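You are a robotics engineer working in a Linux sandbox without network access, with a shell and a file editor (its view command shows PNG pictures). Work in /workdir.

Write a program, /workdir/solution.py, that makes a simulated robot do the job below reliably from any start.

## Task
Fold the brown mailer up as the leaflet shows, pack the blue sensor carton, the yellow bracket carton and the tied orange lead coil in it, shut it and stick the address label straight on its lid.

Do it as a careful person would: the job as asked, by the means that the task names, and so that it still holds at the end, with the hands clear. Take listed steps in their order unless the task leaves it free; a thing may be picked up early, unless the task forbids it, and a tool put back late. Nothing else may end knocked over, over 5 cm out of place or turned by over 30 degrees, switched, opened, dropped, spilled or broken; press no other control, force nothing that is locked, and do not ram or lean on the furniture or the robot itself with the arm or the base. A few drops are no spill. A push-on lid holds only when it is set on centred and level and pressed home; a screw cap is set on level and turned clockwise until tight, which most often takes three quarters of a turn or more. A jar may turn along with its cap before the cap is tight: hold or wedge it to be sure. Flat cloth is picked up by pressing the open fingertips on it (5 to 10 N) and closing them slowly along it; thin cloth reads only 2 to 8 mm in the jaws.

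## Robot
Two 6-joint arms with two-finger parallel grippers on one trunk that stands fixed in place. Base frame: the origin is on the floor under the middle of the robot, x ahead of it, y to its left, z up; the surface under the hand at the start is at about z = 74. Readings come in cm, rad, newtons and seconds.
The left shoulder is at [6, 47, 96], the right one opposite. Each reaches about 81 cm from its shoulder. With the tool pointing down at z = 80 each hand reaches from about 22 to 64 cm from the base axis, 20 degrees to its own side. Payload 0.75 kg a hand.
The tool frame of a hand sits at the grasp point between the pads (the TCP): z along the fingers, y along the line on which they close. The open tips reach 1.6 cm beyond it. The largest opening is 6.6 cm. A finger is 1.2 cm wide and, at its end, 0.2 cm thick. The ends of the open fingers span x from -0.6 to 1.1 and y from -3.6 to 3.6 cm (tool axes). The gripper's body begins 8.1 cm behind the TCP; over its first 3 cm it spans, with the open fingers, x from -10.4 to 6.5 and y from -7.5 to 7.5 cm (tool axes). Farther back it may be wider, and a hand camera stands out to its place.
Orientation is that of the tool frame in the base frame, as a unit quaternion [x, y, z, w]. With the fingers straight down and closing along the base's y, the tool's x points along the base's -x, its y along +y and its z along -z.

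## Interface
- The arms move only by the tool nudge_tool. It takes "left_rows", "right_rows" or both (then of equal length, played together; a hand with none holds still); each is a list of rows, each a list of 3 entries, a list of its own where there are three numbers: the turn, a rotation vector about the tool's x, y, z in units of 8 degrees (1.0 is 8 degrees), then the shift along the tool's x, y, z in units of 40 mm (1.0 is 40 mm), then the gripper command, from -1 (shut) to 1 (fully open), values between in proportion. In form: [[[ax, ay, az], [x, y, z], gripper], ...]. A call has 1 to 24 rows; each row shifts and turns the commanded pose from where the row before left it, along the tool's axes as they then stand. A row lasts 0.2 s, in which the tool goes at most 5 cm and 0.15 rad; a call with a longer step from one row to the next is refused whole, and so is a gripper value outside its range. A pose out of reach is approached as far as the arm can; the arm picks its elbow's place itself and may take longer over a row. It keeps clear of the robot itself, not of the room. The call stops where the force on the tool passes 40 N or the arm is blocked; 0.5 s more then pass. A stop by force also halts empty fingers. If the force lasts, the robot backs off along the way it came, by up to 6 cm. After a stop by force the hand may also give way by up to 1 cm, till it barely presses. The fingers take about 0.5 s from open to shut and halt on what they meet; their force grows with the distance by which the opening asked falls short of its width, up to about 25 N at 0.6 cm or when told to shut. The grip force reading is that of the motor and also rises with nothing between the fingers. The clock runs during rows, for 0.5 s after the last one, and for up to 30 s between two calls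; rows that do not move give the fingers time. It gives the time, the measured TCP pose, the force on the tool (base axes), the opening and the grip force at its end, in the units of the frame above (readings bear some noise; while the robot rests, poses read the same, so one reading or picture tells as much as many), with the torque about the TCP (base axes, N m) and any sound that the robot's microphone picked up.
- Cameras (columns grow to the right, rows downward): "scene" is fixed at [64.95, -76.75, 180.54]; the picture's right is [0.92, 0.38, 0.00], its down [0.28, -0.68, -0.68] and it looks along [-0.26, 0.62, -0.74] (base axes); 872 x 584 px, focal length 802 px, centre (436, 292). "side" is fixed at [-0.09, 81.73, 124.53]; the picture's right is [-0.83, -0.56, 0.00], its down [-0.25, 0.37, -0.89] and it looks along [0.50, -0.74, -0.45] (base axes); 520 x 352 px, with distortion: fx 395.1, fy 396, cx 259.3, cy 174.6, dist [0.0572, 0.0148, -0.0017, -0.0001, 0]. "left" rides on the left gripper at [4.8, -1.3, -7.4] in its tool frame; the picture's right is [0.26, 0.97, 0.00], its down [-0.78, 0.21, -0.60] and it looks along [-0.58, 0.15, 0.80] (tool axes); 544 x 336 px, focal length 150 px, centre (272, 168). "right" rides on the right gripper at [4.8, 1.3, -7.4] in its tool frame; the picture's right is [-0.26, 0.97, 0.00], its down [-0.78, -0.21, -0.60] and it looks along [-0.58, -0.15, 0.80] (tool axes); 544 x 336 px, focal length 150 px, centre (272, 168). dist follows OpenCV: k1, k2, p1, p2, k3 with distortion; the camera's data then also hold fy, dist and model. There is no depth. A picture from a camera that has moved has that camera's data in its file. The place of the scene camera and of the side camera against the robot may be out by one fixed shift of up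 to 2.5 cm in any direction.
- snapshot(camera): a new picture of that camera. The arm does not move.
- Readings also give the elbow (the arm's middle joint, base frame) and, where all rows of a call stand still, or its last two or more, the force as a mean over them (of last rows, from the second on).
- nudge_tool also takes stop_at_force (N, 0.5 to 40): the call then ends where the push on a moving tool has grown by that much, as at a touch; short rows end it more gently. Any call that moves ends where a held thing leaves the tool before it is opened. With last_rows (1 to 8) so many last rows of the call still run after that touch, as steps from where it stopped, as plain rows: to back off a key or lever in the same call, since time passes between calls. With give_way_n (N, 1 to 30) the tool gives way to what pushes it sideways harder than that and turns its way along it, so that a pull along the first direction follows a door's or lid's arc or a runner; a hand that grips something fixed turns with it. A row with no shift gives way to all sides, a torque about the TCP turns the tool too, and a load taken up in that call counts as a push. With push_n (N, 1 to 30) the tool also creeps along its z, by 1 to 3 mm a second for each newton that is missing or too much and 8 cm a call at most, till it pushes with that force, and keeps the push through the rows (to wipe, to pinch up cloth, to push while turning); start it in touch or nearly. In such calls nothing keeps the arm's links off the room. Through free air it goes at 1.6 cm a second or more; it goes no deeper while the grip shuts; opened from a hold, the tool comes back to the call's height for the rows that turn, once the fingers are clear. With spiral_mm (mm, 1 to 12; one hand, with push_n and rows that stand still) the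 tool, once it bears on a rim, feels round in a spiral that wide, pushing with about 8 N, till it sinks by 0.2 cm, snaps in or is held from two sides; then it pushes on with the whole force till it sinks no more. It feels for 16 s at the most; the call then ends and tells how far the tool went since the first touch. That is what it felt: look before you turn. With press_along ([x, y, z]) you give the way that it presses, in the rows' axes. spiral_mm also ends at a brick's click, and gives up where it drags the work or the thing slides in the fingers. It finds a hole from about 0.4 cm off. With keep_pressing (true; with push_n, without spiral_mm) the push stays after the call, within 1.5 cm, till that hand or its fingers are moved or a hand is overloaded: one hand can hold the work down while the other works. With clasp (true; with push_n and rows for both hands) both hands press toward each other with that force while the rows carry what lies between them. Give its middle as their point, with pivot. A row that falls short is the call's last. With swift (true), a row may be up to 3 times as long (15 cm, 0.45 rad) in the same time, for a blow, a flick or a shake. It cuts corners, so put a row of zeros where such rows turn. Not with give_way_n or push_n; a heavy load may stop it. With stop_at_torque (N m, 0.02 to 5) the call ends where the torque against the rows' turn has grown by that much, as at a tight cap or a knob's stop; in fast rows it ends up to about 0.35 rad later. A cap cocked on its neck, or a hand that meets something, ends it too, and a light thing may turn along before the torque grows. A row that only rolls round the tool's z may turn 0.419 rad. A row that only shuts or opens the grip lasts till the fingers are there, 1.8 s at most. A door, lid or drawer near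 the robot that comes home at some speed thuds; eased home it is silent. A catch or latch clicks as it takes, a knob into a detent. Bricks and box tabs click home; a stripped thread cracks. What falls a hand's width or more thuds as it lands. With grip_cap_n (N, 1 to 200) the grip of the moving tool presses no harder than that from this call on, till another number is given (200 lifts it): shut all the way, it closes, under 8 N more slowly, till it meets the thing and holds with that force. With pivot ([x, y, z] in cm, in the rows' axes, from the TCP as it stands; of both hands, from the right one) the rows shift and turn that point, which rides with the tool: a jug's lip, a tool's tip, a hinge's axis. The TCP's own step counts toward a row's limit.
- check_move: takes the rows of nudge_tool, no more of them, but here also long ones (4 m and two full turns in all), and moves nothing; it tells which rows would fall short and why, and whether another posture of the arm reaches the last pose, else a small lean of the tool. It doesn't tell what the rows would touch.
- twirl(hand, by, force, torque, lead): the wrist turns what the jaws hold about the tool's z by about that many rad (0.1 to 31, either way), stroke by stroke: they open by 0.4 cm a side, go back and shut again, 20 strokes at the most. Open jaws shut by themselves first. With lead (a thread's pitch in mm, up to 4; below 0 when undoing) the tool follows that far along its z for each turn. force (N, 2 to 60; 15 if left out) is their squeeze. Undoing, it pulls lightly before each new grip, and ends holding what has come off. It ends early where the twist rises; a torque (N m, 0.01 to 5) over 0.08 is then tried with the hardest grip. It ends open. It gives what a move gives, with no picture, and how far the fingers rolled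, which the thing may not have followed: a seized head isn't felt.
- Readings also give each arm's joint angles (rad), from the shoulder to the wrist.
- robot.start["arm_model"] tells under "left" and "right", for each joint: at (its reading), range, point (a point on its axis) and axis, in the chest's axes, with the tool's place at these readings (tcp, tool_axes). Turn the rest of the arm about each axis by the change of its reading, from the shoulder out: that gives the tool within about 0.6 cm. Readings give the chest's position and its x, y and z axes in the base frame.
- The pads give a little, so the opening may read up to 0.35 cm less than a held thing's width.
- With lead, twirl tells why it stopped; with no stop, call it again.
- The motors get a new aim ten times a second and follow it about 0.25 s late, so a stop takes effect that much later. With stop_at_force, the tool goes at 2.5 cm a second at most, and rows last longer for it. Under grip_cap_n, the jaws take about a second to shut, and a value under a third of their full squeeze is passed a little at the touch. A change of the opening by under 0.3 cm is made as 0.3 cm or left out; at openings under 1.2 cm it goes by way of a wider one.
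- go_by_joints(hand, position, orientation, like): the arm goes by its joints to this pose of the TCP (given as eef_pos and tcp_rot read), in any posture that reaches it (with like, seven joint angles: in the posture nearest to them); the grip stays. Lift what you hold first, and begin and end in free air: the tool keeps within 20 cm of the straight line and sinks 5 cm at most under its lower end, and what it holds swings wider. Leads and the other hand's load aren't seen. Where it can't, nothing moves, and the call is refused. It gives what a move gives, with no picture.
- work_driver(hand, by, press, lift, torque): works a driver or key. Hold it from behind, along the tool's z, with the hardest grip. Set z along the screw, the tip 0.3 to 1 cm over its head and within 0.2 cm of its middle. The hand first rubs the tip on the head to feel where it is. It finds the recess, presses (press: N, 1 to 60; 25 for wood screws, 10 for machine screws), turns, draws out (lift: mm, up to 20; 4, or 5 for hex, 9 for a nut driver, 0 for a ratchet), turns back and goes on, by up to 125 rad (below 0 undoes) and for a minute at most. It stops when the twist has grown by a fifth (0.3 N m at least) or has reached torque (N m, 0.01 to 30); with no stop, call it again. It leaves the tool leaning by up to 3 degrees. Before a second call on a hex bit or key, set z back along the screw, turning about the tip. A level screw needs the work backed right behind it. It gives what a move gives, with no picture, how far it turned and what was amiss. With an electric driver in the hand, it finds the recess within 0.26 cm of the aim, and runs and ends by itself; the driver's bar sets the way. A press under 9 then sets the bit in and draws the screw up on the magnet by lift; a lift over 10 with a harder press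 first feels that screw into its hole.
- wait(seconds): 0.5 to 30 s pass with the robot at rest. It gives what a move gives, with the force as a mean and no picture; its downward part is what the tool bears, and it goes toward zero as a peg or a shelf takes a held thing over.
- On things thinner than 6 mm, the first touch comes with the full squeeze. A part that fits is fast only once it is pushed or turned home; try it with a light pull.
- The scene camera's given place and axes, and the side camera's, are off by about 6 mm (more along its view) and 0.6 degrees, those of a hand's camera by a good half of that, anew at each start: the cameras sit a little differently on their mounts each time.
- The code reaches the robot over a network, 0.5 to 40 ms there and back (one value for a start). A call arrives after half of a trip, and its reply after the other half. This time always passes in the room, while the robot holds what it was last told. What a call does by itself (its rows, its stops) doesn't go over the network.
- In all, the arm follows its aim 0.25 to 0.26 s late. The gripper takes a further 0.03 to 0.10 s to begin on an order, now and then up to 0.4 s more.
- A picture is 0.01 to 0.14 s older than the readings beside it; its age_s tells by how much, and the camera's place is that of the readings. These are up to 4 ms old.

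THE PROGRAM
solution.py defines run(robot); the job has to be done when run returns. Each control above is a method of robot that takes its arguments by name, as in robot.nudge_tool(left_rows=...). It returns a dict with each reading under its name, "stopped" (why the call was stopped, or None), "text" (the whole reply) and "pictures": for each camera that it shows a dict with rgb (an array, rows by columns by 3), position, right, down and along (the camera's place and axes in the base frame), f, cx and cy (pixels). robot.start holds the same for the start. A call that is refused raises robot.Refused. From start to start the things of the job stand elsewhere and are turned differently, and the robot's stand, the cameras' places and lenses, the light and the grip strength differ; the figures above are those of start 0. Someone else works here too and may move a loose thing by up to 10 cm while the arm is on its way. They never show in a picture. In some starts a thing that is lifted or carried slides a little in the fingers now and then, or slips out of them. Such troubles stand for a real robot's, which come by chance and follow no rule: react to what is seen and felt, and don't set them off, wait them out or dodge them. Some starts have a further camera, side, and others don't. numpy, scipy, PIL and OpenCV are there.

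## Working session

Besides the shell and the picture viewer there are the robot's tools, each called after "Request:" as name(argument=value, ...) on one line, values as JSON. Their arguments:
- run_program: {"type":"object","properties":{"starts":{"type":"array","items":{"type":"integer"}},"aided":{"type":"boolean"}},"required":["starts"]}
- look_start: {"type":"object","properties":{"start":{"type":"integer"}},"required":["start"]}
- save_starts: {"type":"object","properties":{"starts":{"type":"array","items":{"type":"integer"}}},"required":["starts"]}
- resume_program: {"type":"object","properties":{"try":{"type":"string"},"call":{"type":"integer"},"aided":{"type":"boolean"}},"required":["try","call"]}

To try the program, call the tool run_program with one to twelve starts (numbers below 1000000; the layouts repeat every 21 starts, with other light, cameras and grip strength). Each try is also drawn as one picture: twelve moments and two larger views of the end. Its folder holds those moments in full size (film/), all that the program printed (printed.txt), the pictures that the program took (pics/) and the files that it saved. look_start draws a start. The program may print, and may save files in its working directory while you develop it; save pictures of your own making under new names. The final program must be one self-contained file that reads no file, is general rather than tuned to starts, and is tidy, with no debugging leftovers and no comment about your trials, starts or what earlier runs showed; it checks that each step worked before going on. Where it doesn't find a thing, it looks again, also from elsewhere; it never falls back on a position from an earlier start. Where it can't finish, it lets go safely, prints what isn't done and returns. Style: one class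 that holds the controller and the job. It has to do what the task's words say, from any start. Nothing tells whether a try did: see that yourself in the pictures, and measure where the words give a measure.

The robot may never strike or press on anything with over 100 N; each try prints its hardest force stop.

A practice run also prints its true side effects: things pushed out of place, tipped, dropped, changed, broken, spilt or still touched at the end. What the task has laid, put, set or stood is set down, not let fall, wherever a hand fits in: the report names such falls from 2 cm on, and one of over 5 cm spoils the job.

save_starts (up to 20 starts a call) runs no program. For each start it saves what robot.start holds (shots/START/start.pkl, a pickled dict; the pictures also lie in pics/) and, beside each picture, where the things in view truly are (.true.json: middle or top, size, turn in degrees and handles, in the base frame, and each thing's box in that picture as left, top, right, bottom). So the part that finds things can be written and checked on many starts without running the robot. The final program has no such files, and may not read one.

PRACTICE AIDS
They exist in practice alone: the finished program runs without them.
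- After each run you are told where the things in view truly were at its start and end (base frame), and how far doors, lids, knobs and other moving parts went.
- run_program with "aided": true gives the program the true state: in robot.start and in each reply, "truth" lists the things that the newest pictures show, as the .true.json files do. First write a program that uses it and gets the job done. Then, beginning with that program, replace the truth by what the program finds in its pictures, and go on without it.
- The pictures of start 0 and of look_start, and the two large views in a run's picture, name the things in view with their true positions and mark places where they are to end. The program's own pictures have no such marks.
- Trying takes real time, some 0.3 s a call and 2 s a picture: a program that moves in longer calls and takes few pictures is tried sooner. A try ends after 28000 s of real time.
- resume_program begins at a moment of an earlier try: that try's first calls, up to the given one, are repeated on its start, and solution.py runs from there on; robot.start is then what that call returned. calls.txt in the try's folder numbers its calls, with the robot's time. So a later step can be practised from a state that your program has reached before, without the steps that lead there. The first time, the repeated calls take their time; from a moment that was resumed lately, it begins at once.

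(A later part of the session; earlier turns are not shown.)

View /workdir/v/s.png

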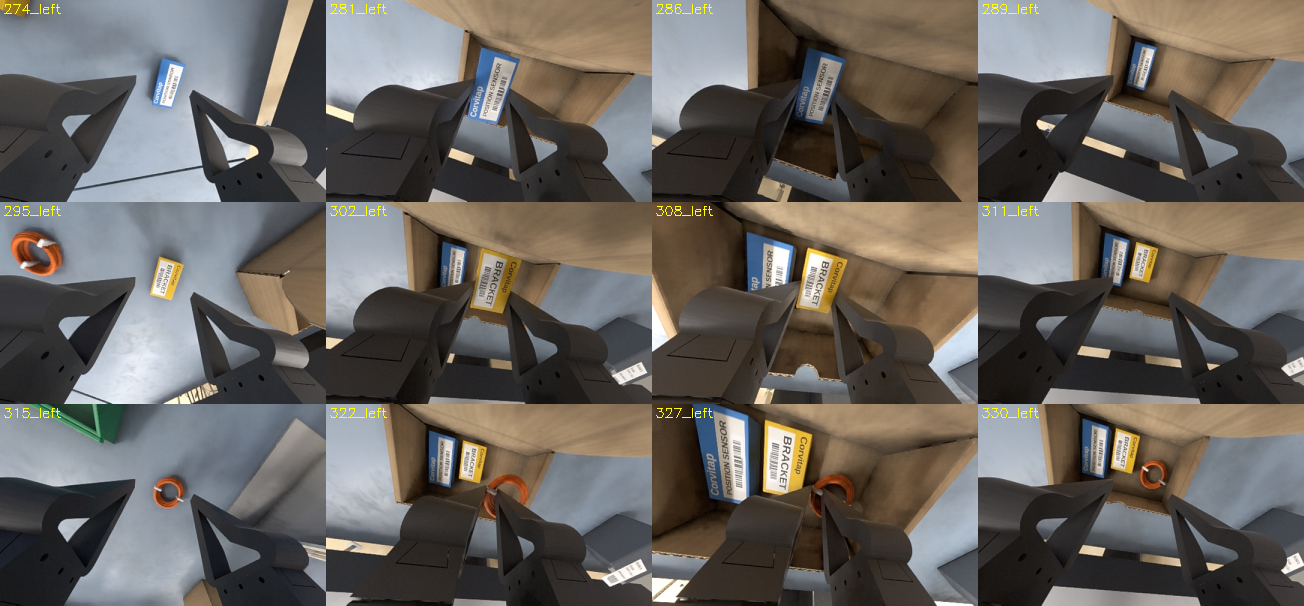

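```bash
cd /workdir; sed -n '/^RESUME/,$p' runs/023*/solution.py | cut -c1-220 | tail -n +2; cat runs/023*/log.txt | cut -c1-150; sed -n '/^RESUME/,$p' runs/057*/solution.py | cut -c1-220 | tail -n +2;  sed -n '/^RESUME/,$p' runs/058*/solution.py | cut -c1-220 | tail -n +2; sed -n '/^RESUME/,$p' runs/060*/solution.py | cut -c1-220 | tail -n +2; cat runs/060*/log.txt runs/061*/log.txt runs/062*/log.txt| cut -c1-150
```

```text
FLAPS=np.array([[s*18.5,v,0.] for s in NAME for v in (-2,)])
def flap_hold(b,hand):
    b.go(hand,[hand*19,-2,12],inward(hand,7,180),gap=OPEN);b.hold(hand,hand*18.5,0,inward(hand,7,180),OPEN,22)
def overview(b,*hands):
    b.move({h:b.gaze([h*9,-4,2],15,inward(h,40)) for h in hands});return b.look(*hands)
def floor_hold(b):
    b.go(RIGHT,[9,-2,12],tool(90),gap=OPEN);b.hold(RIGHT,5.6,-1.5,tool(90),OPEN)
def need(b,n,a):
    assert b.angle(n)>a,n
def experiment(b):
    b.drag(31,6,FLAPS);overview(b,LEFT,RIGHT);b.ck('placed')
    floor_hold(b);b.expect(shift=.2,yaw=1);b.inspect(LEFT,[-10,5,0])
    assert b.crank_wall(1)
    b.expect({'back':38,('back ear',LEFT):40},shift=.5,yaw=2);b.rise(RIGHT,height=13);overview(b,LEFT,RIGHT);b.ck('b90');need(b,'back',30)
    b.drag(37,6,FLAPS);overview(b,LEFT,RIGHT);flap_hold(b,RIGHT);b.ck('b90s')
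    b.overfold(1);b.expect({'back':87,('wing',LEFT):10,('back ear',LEFT):10},shift=.5,yaw=2);b.expect({'lid':0},8);b.rise(RIGHT);overview(b,LEFT,RIGHT);b.ck('back');b.peek();need(b,'back',75)
    floor_hold(b);b.expect(shift=.2,yaw=1);b.inspect(LEFT,[-10,-7,0])
    assert b.crank_wall(-1)
    b.expect({'front':42,('front ear',LEFT):40},shift=.5,yaw=2);b.rise(RIGHT,height=13);overview(b,LEFT,RIGHT);b.ck('f90');need(b,'front',30)
    flap_hold(b,RIGHT)
    b.overfold(-1);b.expect({'front':87,('front ear',LEFT):10},shift=.5,yaw=2);overview(b,LEFT);b.ck('front');need(b,'front',75)
    for end,n in((1,'back ear'),(-1,'front ear')):
        b.fold_ear(LEFT,end);b.expect({(n,LEFT):76},shift=.3,yaw=1);b.expect({'back':b.angle('back'),'front':b.angle('front')},6)
    overview(b,LEFT);b.ck('ears');b.peek()
  18 t=22 land l tip [-18.5  -1.9   0. ] err [0.  0.1 0.5] F [-6. -3. 19.] gap 0.0
  22 t=27 land r tip [18.4 -1.8 -0.1] err [-0.1  0.2  0.4] F [ 3. -3. 15.] gap 0.0
  24 t=30 dragged l tip [-25.   -0.7   0.1] err [-0.4  0.5  0.1] F [-1. -5.  6.] gap 0.0
  24 t=30 dragged r tip [12.5 -3.4 -0. ] err [ 0.1 -0.2  0. ] F [1. 3. 4.] gap 0.0
 look pic9 l ok 222 0.25 [ 31.    5.3 -91.1] err [ 0.1 -0.1 -0.1] 
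 look pic10 r ok 220 0.25 [ 30.8   5.3 -91.3] err [-0.1 -0.1 -0.3] 
== ck placed 28 t=33
  33 t=44 land r tip [ 5.5 -1.4 -0.1] err [-0.1  0.1  0.4] F [ 8. -5. 10.] gap 6.6
 look pic11 l ok 178 0.25 [ 31.    5.4 -91.5] err [-0.  -0.2 -0.5] 
  38 t=49 land l tip [-16.3   8.1  -0.1] err [0.2 0.2 0.3] F [-4. -5. 10.] gap 3.56
  39 t=49 glide l tip [-16.2   7.9  -0.1] err [-0.2  0.  -0.3] F [ 2.  3. -2.] gap 3.51
  40 t=50 glide l tip [-15.5   7.9   0.3] err [-0.1  0.1 -0.1] F [-1. -1. -2.] gap 3.51
  41 t=51 glide l tip [-14.9   8.    0.1] err [-0.1  0.1 -0. ] F [-3. -3.  1.] gap 3.51
  42 t=52 glide l tip [-14.    8.1  -0.1] err [-0.6  0.3 -0. ] F [-5. -5.  3.] gap 3.54
   lever 0 r 5.0 [-13.95   8.11  -0.09] [-5. -5.  3.]
   lever 21 r 5.0 [-13.6    8.11   1.73] [-11.   0.  -0.]
   lever 43 r 5.1 [-12.64   8.12   3.38] [-11.  -1.   5.]
  46 t=60 pinch l tip [-10.    7.8   2.8] err [-0.2 -0.1 -0.4] F [ 4.  3. -2.] gap 0.0
 #47 pic12 pinched TRUE [31.0, 5.6] -91.0  bearL=16
  48 t=62 cranked l tip [-10.5   3.1   2.1] err [-0.5  0.3 -0.2] F [2. 0. 2.] gap 0.0
 #49 pic13 cranked TRUE [31.0, 5.6] -91.0  bearL=16
 look pic14 l ok 218 0.25 [ 30.8   5.4 -91.2] err [-0.2 -0.1 -0.2] bearL=14(16)
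 look pic15 r ok 214 0.25 [ 30.8   5.4 -91.2] err [-0.2 -0.1 -0.2] bearL=15(16)
== ck b90 55 t=74
Traceback (most recent call last):
  File "solution.py", line 738, in run
    try: experiment(b)
         ~~~~~~~~~~^^^
  File "solution.py", line 755, in experiment
    b.expect({'back':38,('back ear',LEFT):40},shift=.5,yaw=2);b.rise(RIGHT,height=13);overview(b,LEFT,RIGHT);b.ck('b90');need(b,'back',30)
                                                                                                                         ~~~~^^^^^^^^^^^^^
  File "solution.py", line 750, in need
    assert b.angle(n)>a,n
           ^^^^^^^^^^^^
AssertionError: back

end t=74 calls 55
def overview(b):
    b.move({k:b.gaze([k*7,-2,7],15,inward(k,45)) for k in NAME});return b.look(*NAME)
def experiment(b):
    assert b.pinch_front(LEFT);b.slide(LEFT,39,3);b.let_go(LEFT);b.expect(shift=.5,yaw=2);b.expect({'lid':0},2);overview(b);b.ck('centre')
    b.fold_wings();b.peek('wings');b.expect({('wing',h):72 for h in NAME},8,shift=.5,yaw=2);b.expect({'lid':0},3);overview(b);b.ck('wings')
    assert b.crease_tuck(LEFT);b.peek('creased');b.ck('creased')
    b.close_lid(LEFT);b.last=b.robot.wait(seconds=10);b.peek('later');b.ck('shut')
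def overview(b):
    b.move({k:b.gaze([k*7,-2,7],15,inward(k,45)) for k in NAME});return b.look(*NAME)
def experiment(b):
    b.quiet=1
    assert b.crease_tuck(LEFT);b.peek('creased');b.expect({'tuck':46},6,shift=.3,yaw=1);b.go(LEFT,[-16,0,24],inward(LEFT,25,0));b.ck('creased')
    assert b.enter_wings();b.peek('wings');b.expect({('wing',h):87 for h in NAME},1,shift=.5,yaw=2);b.expect({'lid':33},8);overview(b);b.ck('wings')
    b.close_lid(LEFT);b.last=b.robot.wait(seconds=10);b.peek('later');b.ck('shut')
def experiment(b):
    b.quiet=1
    assert b.enter_wings();b.peek('wings');b.expect({'lid':50,'tuck':44},5,shift=.4,yaw=1);b.inspect(LEFT,[-4,-2,8],50,13);b.ck('wings');assert b.true_state()[1].get(('wing',1),90)>78
    b.close_lid(LEFT);b.last=b.robot.wait(seconds=10);b.peek('later');b.ck('shut')
  231 t=429 wings l tip [-11.5   5.5  13.7] err [-0.2 -0.1 -0.1] F [2. 4. 0.] gap 0.18 33.1
  231 t=429 wings r tip [11.   5.7 11.8] err [-0.2  0.1  0.1] F [-4.  5.  0.] gap 0.18 32.8
 #232 pic60  TRUE [39.0, 4.3] -89.0  tuck=46
  233 t=432 square l tip [-7.9  2.4 13.8] err [ 0.2 -0.2 -0.1] F [-3. -3.  0.] gap 0.18 33.0
  233 t=432 square r tip [ 7.5  2.5 11.9] err [-0.5 -0.1  0.3] F [ 4. -3.  0.] gap 0.18 33.1
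 #234 pic61  TRUE [39.3, 3.4] -85.0  tuck=31 wingL=88 wingR=96
  235 t=437 lowered l tip [-8.  -1.8  8.7] err [0.  0.6 0.2] F [2. 0. 3.] gap 0.18 33.1
  235 t=437 lowered r tip [ 7.1 -0.5  7.4] err [-0.9  0.1  0.3] F [-1. -2.  2.] gap 0.21 32.6
 #238 pic64  TRUE [40.3, 3.6] -87.0 tilt 2 lid=49 wingL=88 wingR=94
 look pic65 r ok 261 0.75 [ 40.4   3.7 -86.8] err [-0.1 -0.1 -0.8] front=90(90) back=89 lid=54(50) tuck=35(33) fearL=90(90) bearL=90 outerL=89(90) rid
 #242 pic66  TRUE [40.5, 3.8] -86.0 tilt 4 lid=50 tuck=33 wingL=88 wingR=88
== ck lowered 242 t=444
  247 t=450 land r tip [8.7 0.8 4.6] err [-0.1 -0.   0.2] F [ 2. -3.  3.] gap 6.6 0.0
  248 t=452 pinned r tip [9.6 1.4 3.8] err [ 0.8  0.6 -0.8] F [-2.  4.  8.] gap 5.3 2.7
 #249 pic67  TRUE [39.5, 4.3] -92.0  lid=50 tuck=30 wingL=94 wingR=88
 #253 pic70 wings TRUE [37.5, 9.2] -106.0  tuck=36 wingL=86 wingR=86
 look pic71 l ok 362 0.50 [  38.3    8.  -103.8] err [ 0.8 -1.2  2.2] front=90 back=89(91) lid=35(32) tuck=45(36) fearL=90 bearL=90 outerL=89 ridgeL=8
== ck wings 255 t=458
  257 t=465 wedge l tip [-1.1 -3.4 13.1] err [-0.1  0.1  0.1] F [4. 4. 2.] gap 5.64 0.6
 #258 pic72  TRUE [39.5, 8.6] -107.0  lid=42 tuck=62 wingL=87 wingR=87
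  259 t=467 wedge l tip [-1.1 -2.1 12. ] err [-0.1 -0.1  0.2] F [2. 5. 2.] gap 3.9 0.2
 #260 pic73  TRUE [41.3, 7.9] -109.0  lid=48 tuck=63 wingL=88 wingR=88
  261 t=468 53.09904910578942 l tip [-1.3 -3.3  9. ] err [-0.3  0.2  0. ] F [3. 4. 1.] gap 3.87 0.0
 #262 pic74  TRUE [41.5, 8.0] -109.0  lid=63 tuck=61 wingL=88 wingR=88
  263 t=469 72.0 l tip [-1.3 -3.8  6. ] err [-0.3  0.2  0.1] F [1. 0. 3.] gap 3.87 0.0
 #264 pic75  TRUE [41.7, 7.9] -109.0  lid=76 tuck=60 wingL=88 wingR=88
== ck entered 264 t=469
 #266 pic76 opened TRUE [41.8, 7.9] -109.0 tilt 3 lid=76 tuck=58 wingL=88 wingR=88
  268 t=476 pressed l tip [-1.4 -1.8  6.3] err [-0.4  0.4  0.1] F [1. 1. 7.] gap 5.59 2.0
 #269 pic77  TRUE [41.0, 7.9] -109.0 tilt 1 lid=86 tuck=40 wingL=89 wingR=89
 #271 pic78 free TRUE [40.2, 8.6] -109.0  lid=64 tuck=39 wingL=88 wingR=88
 #273 pic79 later TRUE [40.2, 8.6] -109.0  lid=64 tuck=39 wingL=88 wingR=88
== ck shut 273 t=488
end t=488 calls 273
  243 t=447 at wing r tip [7.6 1.1 7.6] err [0.1 0.2 0. ] F [ 3. -3.  2.] gap 6.6 0.1
 #246 pic69  TRUE [40.6, 3.9] -86.0 tilt 4 lid=50 tuck=33 wingL=88 wingR=88
  248 t=449 land r tip [7.2 1.  5.7] err [-0.3 -0.   0.2] F [ 0. -1.  5.] gap 6.55 0.0
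  249 t=451 pinned r tip [7.  1.  5.5] err [-0.2  0.  -0.2] F [-1. -1. 16.] gap 5.12 0.1
 #250 pic70  TRUE [40.6, 4.8] -87.0  lid=50 tuck=31 wingL=91 wingR=90
 #252 pic71 wings TRUE [40.6, 4.8] -86.0  lid=50 tuck=36 wingL=88 wingR=90
 look pic72 l ok 308 0.50 [ 40.6   4.5 -86.9] err [ 0.  -0.3 -0.9] front=90(90) back=89(91) lid=52(50) tuck=34(36) fearL=90 bearL=90 outerL=89 ridgeL=
== ck wings 254 t=457
  256 t=464 wedge l tip [-1.1 -5.7  9.6] err [-0.1 -0.5 -0.4] F [ 1. -2.  5.] gap 5.67 0.6
 #257 pic73  TRUE [40.6, 4.8] -87.0  lid=53 tuck=85 wingL=88 wingR=90
  258 t=466 wedge l tip [-1.1 -4.   8.8] err [-0.1 -0.6 -0.4] F [-1. -3.  6.] gap 3.9 1.3
 #259 pic74  TRUE [40.9, 4.8] -88.0  lid=57 tuck=108 wingL=88 wingR=89
  260 t=467 61.642499954927885 l tip [-1.  -4.2  7.3] err [ 0.1 -0.2 -0.2] F [ 1. -3.  5.] gap 3.9 1.4
 #261 pic75  TRUE [40.9, 4.8] -88.0  lid=63 tuck=112 wingL=88 wingR=89
  262 t=468 72.0 l tip [-1.  -4.2  5.7] err [ 0.  -0.2 -0.1] F [ 1. -2.  4.] gap 3.93 1.8
 #263 pic76  TRUE [40.9, 4.8] -88.0  lid=72 tuck=112 wingL=88 wingR=88
== ck entered 263 t=468
 #265 pic77 opened TRUE [40.9, 4.8] -88.0  lid=71 tuck=109 wingL=88 wingR=88
  267 t=474 pressed l tip [-1.1 -0.6  7.9] err [-0.1  1.7  1.7] F [ 0.  2. 24.] gap 5.36 0.1
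 #268 pic78  TRUE [40.6, 4.7] -88.0 tilt 2 lid=73 tuck=103 wingL=88 wingR=88
 #270 pic79 free TRUE [40.3, 5.4] -86.0  lid=72 tuck=101 wingL=88 wingR=88
 #272 pic80 later TRUE [40.3, 5.4] -86.0  lid=72 tuck=101 wingL=88 wingR=88
== ck shut 272 t=486
end t=486 calls 272
 look pic81 l ok 389 0.50 [ 40.2   5.3 -86.4] err [-0.1 -0.1 -0.4] front=90 back=89(91) lid=74(72) tuck=95(101) fearL=90(90) bearL=89 outerL=89(90) ri
 #276 pic82  TRUE [40.3, 5.4] -86.0  lid=72 tuck=101 wingL=88 wingR=88
  278 t=497 press l tip [-0.  -3.2  7.8] err [-0.  -0.1 -0.2] F [0. 0. 4.] gap 0.0 25.9
 #279 pic83  TRUE [40.4, 5.3] -86.0  lid=80 tuck=97 wingL=89 wingR=89
  280 t=498 press l tip [-0.  -3.3  7. ] err [-0.  0. -0.] F [1. 1. 5.] gap 0.0 25.7
 #281 pic84  TRUE [40.4, 5.3] -86.0  lid=85 tuck=94 wingL=89 wingR=89
  282 t=499 press l tip [-0.  -3.4  6.3] err [-0.  0. -0.] F [2. 0. 5.] gap 0.0 25.9
 #283 pic85  TRUE [40.3, 5.3] -86.0  lid=90 tuck=90 wingL=89 wingR=89
  284 t=500 press l tip [-0.1 -3.3  5.9] err [-0.1  0.1  0. ] F [-1. -0.  7.] gap 0.0 25.5
 #285 pic86  TRUE [40.3, 5.3] -86.0  lid=92 tuck=88 wingL=89 wingR=89
  286 t=502 press l tip [-0.1 -3.3  5.9] err [-0. -0. -0.] F [ 7.  4. 12.] gap 0.0 26.2
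 #287 pic87  TRUE [40.3, 5.4] -86.0  lid=92 tuck=88 wingL=89 wingR=89
 #289 pic88 free TRUE [40.1, 5.9] -87.0  lid=91 tuck=88 wingL=89 wingR=89
 #294 pic91 later TRUE [40.1, 5.9] -87.0  lid=91 tuck=88 wingL=89 wingR=89
== ck closed 294 t=527
end t=527 calls 294
```

```bash
cd /workdir; cat runs/035*/log.txt runs/038*/log.txt runs/056*/log.txt | grep -v glide | cut -c1-165
```

```text
  51 t=68 land r tip [18.2 -1.  -0. ] err [-0.2 -0.   0.5] F [ 7. -5. 13.] gap 0.0 26.2
  57 t=83 cranked l tip [-10.   14.2   3.6] err [0.1 0.1 0.2] F [5. 4. 1.] gap 0.26 32.6
 #58 pic13 cranked TRUE [39.9, 5.9] -90.0 tilt 1 back=143 bearL=-76 bearR=-14 outerR=-3 innerR=2
 #60 pic14 dwelt TRUE [39.7, 6.0] -90.0 tilt 1 back=143 bearL=-76 bearR=-16 outerR=-4 innerR=2
 look pic15 l ok 165 0.25 [ 40.4   5.9 -92.6] err [-0.  -0.  -0.6] back=85 bearL=-31(-28) bearR=-4(-5) outerR=-0(-4)
 look pic16 r ok 188 0.50 [ 40.3   5.8 -92.6] err [-0.1 -0.1 -0.6] back=86 bearL=-31(-28) bearR=-5(-5) outerR=-0(-4)
== ck back 66 t=123
 #67 pic17  TRUE [40.4, 5.9] -92.0 tilt 1 bearL=-28 bearR=-5 outerR=-4
  72 t=134 land r tip [ 5.4 -1.4 -0. ] err [-0.1  0.1  0.5] F [ 7. -5.  7.] gap 6.6 0.1
 look pic18 l ok 153 0.25 [ 40.5   6.  -92.6] err [-0.1 -0.1 -0.6] back=85(84) bearL=-32 bearR=-5(-5)
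  77 t=139 land l tip [-16.4  -7.9  -0.1] err [0.  0.  0.3] F [-7. -7. 12.] gap 3.51 1.2
   lever 0 r 5.0 [-14.07  -7.9   -0.15] [-12. -10.  17.]
   lever 30 r 4.6 [-13.05  -8.2    2.15] [-8. -0. -0.]
   lever 43 r 4.7 [-12.49  -8.17   3.04] [-15.  -4.   6.]
  86 t=154 pinch l tip [-8.8 -7.8  2.9] err [0.6 0.1 0.1] F [12.  6. -8.] gap 0.21 33.0
 #87 pic19 pinched TRUE [40.2, 6.5] -92.0  back=83 fearL=86 bearR=-5
== ck frontpinch 87 t=154
  91 t=160 land r tip [18.3 -0.9 -0.1] err [-0.2  0.1  0.4] F [ 4. -6.  8.] gap 0.0 26.0
  97 t=172 cranked l tip [-11.5  -3.3   2.5] err [-0.3  0.2 -0.1] F [-3. -3.  3.] gap 0.47 33.3
 #98 pic20 cranked TRUE [42.1, 6.8] -94.0 tilt 1 fearL=-43 bearL=-29 fearR=-26 bearR=-5 outerR=-5 ridgeR=2 innerR=2
 #100 pic21 dwelt TRUE [42.1, 6.7] -94.0 tilt 3 fearL=-47 bearL=-29 outerL=3 fearR=-37 bearR=-5 outerR=-11 ridgeR=4 innerR=5
 look pic22 l ok 237 0.25 [ 41.5   6.8 -93.2] err [-0.1 -0.1 -0.2] front=89 back=85 bearL=-32 fearR=-18(-19) bearR=-5(-5)
 look pic23 r ok 291 0.50 [ 41.5   6.8 -93. ] err [-0.1 -0.1 -0. ] front=89 back=84 bearL=-32 fearR=-19(-19) bearR=-5(-5)
== ck front 106 t=210
 #107 pic24  TRUE [41.6, 6.9] -93.0 tilt 1 fearL=-3 fearR=-19 bearR=-5
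  111 t=218 land r tip [18.4 -0.  -0.1] err [-0.1 -0.   0.4] F [ 3. -3.  8.] gap 6.6 0.0
  114 t=225 ear l tip [-5.4  3.4  2. ] err [ 0.  -0.2 -0.3] F [-2. -3.  2.] gap 0.0 23.2
 #115 pic25 ear TRUE [41.5, 6.8] -92.0 tilt 1 back=82 fearL=-3 bearL=-38 bearR=-5 outerR=-2
  118 t=233 ear l tip [-5.5 -3.1  1.8] err [-0.1  0.3 -0.2] F [-0.  2.  1.] gap 0.0 22.9
 #119 pic26 ear TRUE [41.5, 6.8] -92.0 tilt 1 front=82 fearL=150 bearL=-38 fearR=-19 bearR=-5 outerR=-2
  124 t=243 land l tip [-18.4   0.1   0.1] err [0.1 0.1 0.2] F [-1. -5.  6.] gap 6.58 0.1
  127 t=251 ear r tip [7.2 5.8 2.1] err [ 1.8  2.2 -0.1] F [12. -2.  5.] gap 0.0 25.6
 #128 pic27 ear TRUE [40.7, 6.9] -95.0 tilt 4 back=101 fearL=75 bearL=-38 outerL=4 bearR=30 outerR=-7 wingR=-2
  131 t=259 ear r tip [ 5.2 -3.5  2. ] err [-0.2 -0.1 -0.1] F [ 3. -2.  2.] gap 0.0 25.7
 #132 pic28 ear TRUE [38.9, 6.9] -100.0 tilt 1 front=82 back=84 fearL=75 fearR=-19 bearR=14 outerR=-2
 look pic29 l ok 177 0.25 [ 39.1   6.7 -99.8] err [ 0.2 -0.1  0.2] front=81 back=85 fearL=91(75) bearL=73 fearR=60 bearR=58(14)
 look pic30 r ok 174 0.50 [  39.     6.8 -100. ] err [ 0.1 -0.  -0. ] front=81 back=85 fearL=83(75) bearL=61 fearR=60 bearR=58(14)
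== ck ears 137 t=266
 #138 pic31  TRUE [38.9, 6.8] -100.0 tilt 1 fearL=75 bearR=14 outerR=-3
  143 t=278 land r tip [ 3.  -1.  -0.1] err [-0.3  0.   0.4] F [ 1. -1.  5.] gap 0.0 25.4
 look pic32 l ok 128 0.25 [  39.     6.7 -100.1] err [ 0.1 -0.1 -0.1] front=81(82) back=85(83) fearL=84(75) bearL=62 fearR=60(-19) bearR=58(14)
== ck held 146 t=280
  148 t=283 land l tip [-23.8  -0.2  -0.1] err [-0.1  0.1  0.3] F [-1. -2. 10.] gap 3.51 0.0
   lever 0 r 5.4 [-21.4   -0.21  -0.16] [-6. -6.  5.]
   lever 29 r 5.1 [-20.37  -0.21   2.32] [-10.   1.  -1.]
   lever 52 r 5.3 [-19.21  -0.23   4.01] [-10.  -2.   4.]
   lever 69 r 5.4 [-17.94  -0.21   4.91] [-8. -4.  7.]
   shift 0.15069779983221743
 #157 pic33 poked TRUE [38.8, 6.7] -100.0  front=82 back=83 innerL=24 fearR=-19 bearR=14
  159 t=298 roll l tip [-14.4  -0.1   8. ] err [-0.5  0.1 -0.2] F [-2.  2.  2.] gap 3.07 0.1
 #160 pic34 roll TRUE [38.9, 6.5] -100.0  front=82 back=83 fearL=75 outerL=32 ridgeL=10 innerL=46 fearR=-19 bearR=14
  161 t=300 roll l tip [-11.8   0.1   9.1] err [-0.5  0.4  0. ] F [-2. -3.  3.] gap 6.14 0.0
 #162 pic35 roll TRUE [38.9, 6.5] -100.0  front=80 back=83 fearL=78 outerL=48 ridgeL=11 innerL=48 fearR=-19 bearR=14
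  163 t=301 roll l tip [-9.8 -0.1  9.1] err [-0.2  0.2  0. ] F [-2. -4.  2.] gap 5.82 0.3
 #164 pic36 roll TRUE [38.9, 6.5] -100.0  front=80 back=83 fearL=82 bearL=-38 outerL=60 ridgeL=11 innerL=50 fearR=-19
  165 t=302 roll l tip [-8.3 -0.1  9. ] err [-0.2  0.2  0. ] F [-1. -5.  3.] gap 5.43 0.2
 #166 pic37 roll TRUE [38.9, 6.5] -100.0  front=80 back=83 fearL=84 bearL=-38 outerL=68 ridgeL=12 innerL=53 fearR=-19
  167 t=304 roll l tip [-7.2  0.1  8.9] err [-0.2  0.3  0.1] F [-2. -2. -1.] gap 5.17 0.6
 #168 pic38 roll TRUE [38.9, 6.5] -100.0  front=80 back=82 fearL=86 bearL=-38 outerL=77 ridgeL=10 innerL=49 fearR=-19
  169 t=306 roll l tip [-6.2  0.2  7.6] err [-0.1  0.5  0.4] F [0. 1. 0.] gap 4.42 0.7
 #170 pic39 roll TRUE [38.9, 6.5] -100.0  front=80 back=81 fearL=87 bearL=-41 outerL=81 ridgeL=14 innerL=67 fearR=-19
  171 t=307 roll l tip [-6.1  0.1  5.5] err [-0.2  0.4  0.3] F [2. 4. 1.] gap 3.85 0.9
 #172 pic40 roll TRUE [38.9, 6.5] -100.0  front=80 back=81 fearL=88 bearL=-41 outerL=81 ridgeL=12 innerL=106 fearR=-19
  174 t=310 roll l tip [-5.8  0.6  5.3] err [0.8 0.8 1.7] F [-3. -5. 18.] gap 3.15 24.8
 #175 pic41 roll TRUE [39.2, 6.4] -101.0  front=81 back=81 fearL=94 bearL=-43 outerL=86 innerL=120
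  176 t=311 roll l tip [-7.1  0.6  4.2] err [1.1 0.9 1.6] F [ 1. -3. 15.] gap 1.46 21.5
 #177 pic42 roll TRUE [39.3, 6.4] -101.0 tilt 1 front=84 back=78 fearL=90 bearL=-46 outerL=90 ridgeL=25 innerL=134
== ck pinched 177 t=311
 #179 pic43 open TRUE [39.2, 8.5] -100.0 tilt 1 front=84 back=79 fearL=89 bearL=-49 outerL=89 ridgeL=19 innerL=127 fearR=-19
 #181 pic44 end TRUE [34.9, 10.3] -100.0 tilt 20 front=84 fearL=89 bearL=-43 outerL=88 ridgeL=17 innerL=123 fearR=-19 bearR=13 outerR=-5
end t=314 calls 181
  110 t=218 land r tip [18.4 -0.  -0.1] err [-0.1 -0.   0.4] F [ 3. -4.  9.] gap 6.58 0.1
  115 t=232 ear l tip [-5.5  3.3  1.9] err [-0.1 -0.1 -0.3] F [-2. -4.  1.] gap 0.0 23.3
 #116 pic24 ear TRUE [41.1, 6.7] -91.0 tilt 1 back=75 bearL=148 fearR=-19 bearR=-5 outerR=-3
 #118 pic25 after TRUE [41.1, 6.7] -91.0 tilt 1 bearL=85 fearR=-19 bearR=-5 outerR=-3
  122 t=248 ear l tip [-5.7 -3.   1.9] err [-0.2  0.3 -0.2] F [-1.  2.  1.] gap 0.0 22.8
 #123 pic26 ear TRUE [41.1, 6.7] -91.0 tilt 1 front=83 fearL=139 bearL=85 fearR=-19 bearR=-5 outerR=-3
 #125 pic27 after TRUE [41.1, 6.7] -91.0 tilt 1 fearL=80 bearL=85 fearR=-19 bearR=-5 outerR=-3
  129 t=258 land l tip [-18.5  -0.    0.2] err [-0.  -0.   0.3] F [-2. -3.  9.] gap 6.55 0.0
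  134 t=273 ear r tip [5.2 3.3 2.4] err [-0.3 -0.2  0.1] F [ 3. -3.  2.] gap 0.0 25.6
 #135 pic28 ear TRUE [41.1, 6.6] -92.0 tilt 1 back=75 fearL=80 bearL=85 bearR=152 outerR=-4
 #137 pic29 after TRUE [41.1, 6.6] -92.0 tilt 1 fearL=80 bearL=85 bearR=88 outerR=-4
  141 t=289 ear r tip [ 5.3 -3.   2.2] err [-0.1  0.2  0.1] F [ 3. -1.  2.] gap 0.0 25.6
 #142 pic30 ear TRUE [41.1, 6.6] -92.0 tilt 1 front=82 fearL=80 bearL=85 fearR=148 bearR=88 outerR=-4
 #144 pic31 after TRUE [41.1, 6.6] -92.0 tilt 1 fearL=80 bearL=85 fearR=86 bearR=88 outerR=-4
 look pic32 l ok 231 0.25 [ 41.1   6.5 -91.9] err [-0.  -0.1  0.1] front=81 back=76 fearL=92(80) bearL=77(85) fearR=70(86) bearR=73(88)
 look pic33 r ok 252 0.50 [ 41.1   6.6 -92. ] err [ 0. -0. -0.] front=81 back=76 fearL=85(80) bearL=82(85) fearR=72(86) bearR=74(88)
== ck ears 148 t=296
 #149 pic34  TRUE [41.1, 6.6] -92.0 tilt 1 fearL=80 bearL=85 fearR=86 bearR=88
  154 t=308 land r tip [ 3.1 -0.8 -0.1] err [-0.2  0.2  0.4] F [-0. -2.  6.] gap 0.0 26.5
 look pic35 l ok 152 0.25 [ 41.2   6.6 -92. ] err [ 0.1 -0.1  0. ] front=81(82) back=76(75) fearL=87(80) bearL=83 fearR=74(86) bearR=77(88)
== ck held 157 t=310
  159 t=313 land l tip [-23.6  -0.5  -0.2] err [ 0.  -0.2  0.2] F [-2. -5. 11.] gap 3.48 0.1
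   lever 0 r 5.4 [-22.01  -0.08  -0.18] [-9. -7.  9.]
   lever 34 r 4.8 [-20.53  -0.27   2.54] [-7.  3. -2.]
   lever 64 r 4.2 [-18.41  -0.77   3.54] [-4.  0. -2.]
   shift 0.7567332314150352
 #167 pic36 poked TRUE [41.1, 6.6] -92.0  front=82 back=75 fearL=80 ridgeL=5 innerL=5 fearR=85 bearR=88
  169 t=327 roll l tip [-14.2  -0.    8.1] err [-0.3  0.3 -0.1] F [-1.  2.  1.] gap 3.07 0.0
 #170 pic37 roll TRUE [41.2, 6.2] -93.0  front=82 back=75 fearL=80 bearL=85 outerL=27 ridgeL=34 innerL=30 fearR=85 bearR=87
  171 t=328 roll l tip [-11.6   0.    9.1] err [-0.4  0.3  0. ] F [-2. -3.  2.] gap 6.19 0.1
 #172 pic38 roll TRUE [41.2, 6.2] -93.0  front=82 back=75 fearL=80 bearL=85 outerL=44 ridgeL=33 innerL=29 fearR=85 bearR=87
  173 t=329 roll l tip [-9.8  0.   9. ] err [-0.2  0.3 -0.1] F [-3. -5.  3.] gap 5.9 0.5
 #174 pic39 roll TRUE [41.2, 6.2] -93.0  front=82 back=75 fearL=82 bearL=85 outerL=57 ridgeL=33 innerL=28 fearR=85 bearR=87
  175 t=330 roll l tip [-8.2 -0.   9.2] err [-0.1  0.3  0.2] F [-1. -3.  3.] gap 5.59 0.1
 #176 pic40 roll TRUE [41.2, 6.2] -93.0  front=82 back=75 fearL=85 bearL=85 outerL=68 ridgeL=32 innerL=27 fearR=85 bearR=87
  177 t=331 roll l tip [-7.3  0.   8.9] err [-0.1  0.3  0.1] F [-2. -3.  3.] gap 5.12 0.8
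 #178 pic41 roll TRUE [41.2, 6.2] -93.0  front=82 back=75 fearL=87 bearL=85 outerL=76 ridgeL=31 innerL=26 fearR=85 bearR=87
  179 t=332 roll l tip [-6.8  0.1  7.7] err [0.  0.4 0.5] F [-0. -0.  2.] gap 4.11 1.3
 #180 pic42 roll TRUE [41.2, 6.2] -93.0  front=82 back=75 fearL=87 bearL=86 outerL=78 ridgeL=43 innerL=30 fearR=85 bearR=87
  181 t=333 roll l tip [-6.5  0.1  6.4] err [0.  0.4 0.5] F [-1. -1.  3.] gap 3.85 1.3
 #182 pic43 roll TRUE [41.2, 6.2] -93.0  front=82 back=75 fearL=87 bearL=94 outerL=76 ridgeL=70 innerL=31 fearR=85 bearR=87
  184 t=336 roll l tip [-5.2  0.1  6. ] err [1.  0.4 1.2] F [ 0. -4. 12.] gap 4.0 2.8
 #185 pic44 roll TRUE [41.3, 6.1] -93.0  front=82 back=79 fearL=89 bearL=122 outerL=89 ridgeL=66 innerL=34 fearR=85
  186 t=337 roll l tip [-4.8  0.2  5.8] err [1.5 0.5 2. ] F [-2. -7. 20.] gap 3.72 0.8
 #187 pic45 roll TRUE [41.3, 6.3] -93.0  front=82 back=84 fearL=122 bearL=136 outerL=94 ridgeL=64 innerL=36 fearR=85
  188 t=338 roll l tip [-4.8  0.2  5.7] err [1.8 0.5 2.8] F [ -6. -10.  27.] gap 3.43 12.2
 #189 pic46 roll TRUE [41.3, 6.3] -93.0  front=82 back=83 fearL=124 bearL=134 outerL=94 ridgeL=55 innerL=48 fearR=85
  190 t=339 roll l tip [-5.1  0.2  5.6] err [2.1 0.5 3.1] F [-1. -9. 30.] gap 3.15 30.1
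 #191 pic47 roll TRUE [41.3, 6.3] -93.0  front=82 back=82 fearL=125 bearL=129 outerL=94 ridgeL=33 innerL=75 fearR=85
EXC File "solution.py", line 806, in experiment File "solution.py", line 803, in side2 File "solution.py", line 715, in roll_wall AssertionError
end t=339 calls 191
  151 t=304 front pinch r tip [ 5.3 -5.9  2.8] err [ 0.2  0.  -0.2] F [-4.  2. 13.] gap 0.18 32.8
 look pic34 l ok 213 0.25 [ 41.1   6.3 -92.3] err [ 0.1  0.  -0.3] front=88(89) back=86(85) fearL=86 bearL=83 fearR=72(85) bearR=74(88)
 #159 pic35 under TRUE [41.2, 6.2] -92.0 tilt 7 front=86 back=84 fearL=80 fearR=85 bearR=88 ridgeR=2
163 rolled tip [-6.19 -0.26  1.4 ] F [-1. -2.  4.] gap 3.82 1 [41.4, 6.0, 74.1] -93.0 0 ORI [88.9, 90.2, 73.1]
  164 t=328 squeezed l tip [-8.4 -0.6  1.7] err [ 0.3 -0.3 -0.1] F [-0. -2.  1.] gap 0.88 16.4
 #165 pic37  TRUE [41.1, 6.3] -92.0  front=88 back=84 fearL=90 bearL=90 outerL=90 ridgeL=68 innerL=112 fearR=85 bearR=88
166 squeezed tip [-7.98 -0.63  1.62] F [-0. -2.  1.] gap 0.88 16 [41.1, 6.3, 74.2] -92.0 0 ORI [90.3, 68.0, 112.0]
== ck sqleft 166 t=328
168 inner tip [-8.37 -0.71  1.69] F [19. -2.  0.] gap 1.61 7 [41.0, 6.7, 74.2] -92.0 0 ORI [89.9, 71.3, 108.8]
   SOUND 169 ['click, click']
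170 down tip [-8.47 -0.58  1.25] F [19. -3. 11.] gap 1.64 9 [41.0, 6.8, 74.1] -92.0 0 ORI [89.7, 80.3, 100.1]
175 free tip [-6.45 -5.89 11.67] F [ 1.  0. -2.] gap 4.55 0 [40.6, 6.8, 74.3] -91.0 1 ORI [89.6, 79.3, 99.8]
 look pic42 l ok 265 0.50 [ 40.7   6.8 -91. ] err [ 0.1 -0.   0. ] front=88 back=89 fearL=90(90) bearL=90(90) outerL=90(90) ridgeL=82(79) innerL=97(100) fearR=71(85)
 look pic43 r ok 309 0.50 [ 40.7   6.8 -91. ] err [ 0.1 -0.   0. ] front=88 back=89 fearL=90(90) bearL=90(90) outerL=90(90) ridgeL=82(79) innerL=97(100) fearR=72(85)
 #179 pic44  TRUE [40.6, 6.8] -91.0 tilt 1 fearL=90 bearL=90 outerL=90 ridgeL=79 innerL=100 fearR=85
== ck left 179 t=342
  182 t=350 front pinch l tip [-5.2 -5.8  3. ] err [-0.2 -0.2 -0.1] F [1. 1. 8.] gap 0.18 32.6
 look pic45 r ok 297 0.50 [ 39.7  11.5 -90.1] err [ 0.   0.1 -0.1] front=90(90) back=89(88) fearL=90(90) bearL=90(90) outerL=90(90) ridgeL=82(79) innerL=97(100) fear
 #190 pic46 under TRUE [39.8, 11.6] -90.0 tilt 10 front=90 back=88 fearL=90 bearL=90 outerL=90 ridgeL=79 innerL=100 outerR=-5
194 rolled tip [ 5.9  -0.05  1.25] F [ 5. -2.  3.] gap 3.85 1 [39.9, 12.1, 74.1] -89.0 0 ORI [90.1, 99.0, 59.0]
  195 t=370 squeezed r tip [ 8.5 -0.3  1.7] err [-0.2 -0.  -0.1] F [ 8. -6.  3.] gap 0.88 15.9
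 #196 pic48  TRUE [39.7, 11.8] -90.0  front=90 fearL=90 outerL=90 ridgeL=79 innerL=100 fearR=90 bearR=90 outerR=90 ridgeR=70 innerR=110
197 squeezed tip [ 8.06 -0.32  1.64] F [ 8. -6.  3.] gap 0.88 16 [39.7, 11.8, 74.1] -90.0 0 ORI [90.4, 70.5, 109.6]
== ck sqright 197 t=370
199 inner tip [ 8.66 -0.29  1.59] F [-13.  -5.  -0.] gap 1.56 6 [39.7, 11.3, 74.2] -89.0 0 ORI [89.9, 70.8, 109.2]
   SOUND 200 ['click, click']
201 down tip [ 8.7  -0.11  1.  ] F [-6. -7.  9.] gap 1.53 5 [39.7, 11.3, 74.1] -89.0 0 ORI [89.7, 80.4, 100.0]
206 free tip [ 5.76 -4.38 12.15] F [-0.  1. -2.] gap 4.52 0 [39.6, 11.3, 74.1] -90.0 0 ORI [89.6, 80.5, 98.7]
 look pic53 l ok 373 0.50 [ 39.7  11.3 -90. ] err [ 0.1  0.  -0. ] front=90 back=90 fearL=90(90) bearL=90 outerL=90(90) ridgeL=82(79) innerL=97(100) fearR=90(90) bea
 look pic54 r ok 402 0.75 [ 39.8  11.3 -89.8] err [ 0.2 -0.   0.2] front=90 back=89 fearL=90(90) bearL=90 outerL=89(90) ridgeL=82(79) innerL=97(100) fearR=90(90) bea
 #210 pic55  TRUE [39.6, 11.3] -90.0  fearL=90 outerL=90 ridgeL=79 innerL=100 fearR=90 outerR=90 ridgeR=80 innerR=99
== ck right 210 t=384
end t=384 calls 210
```

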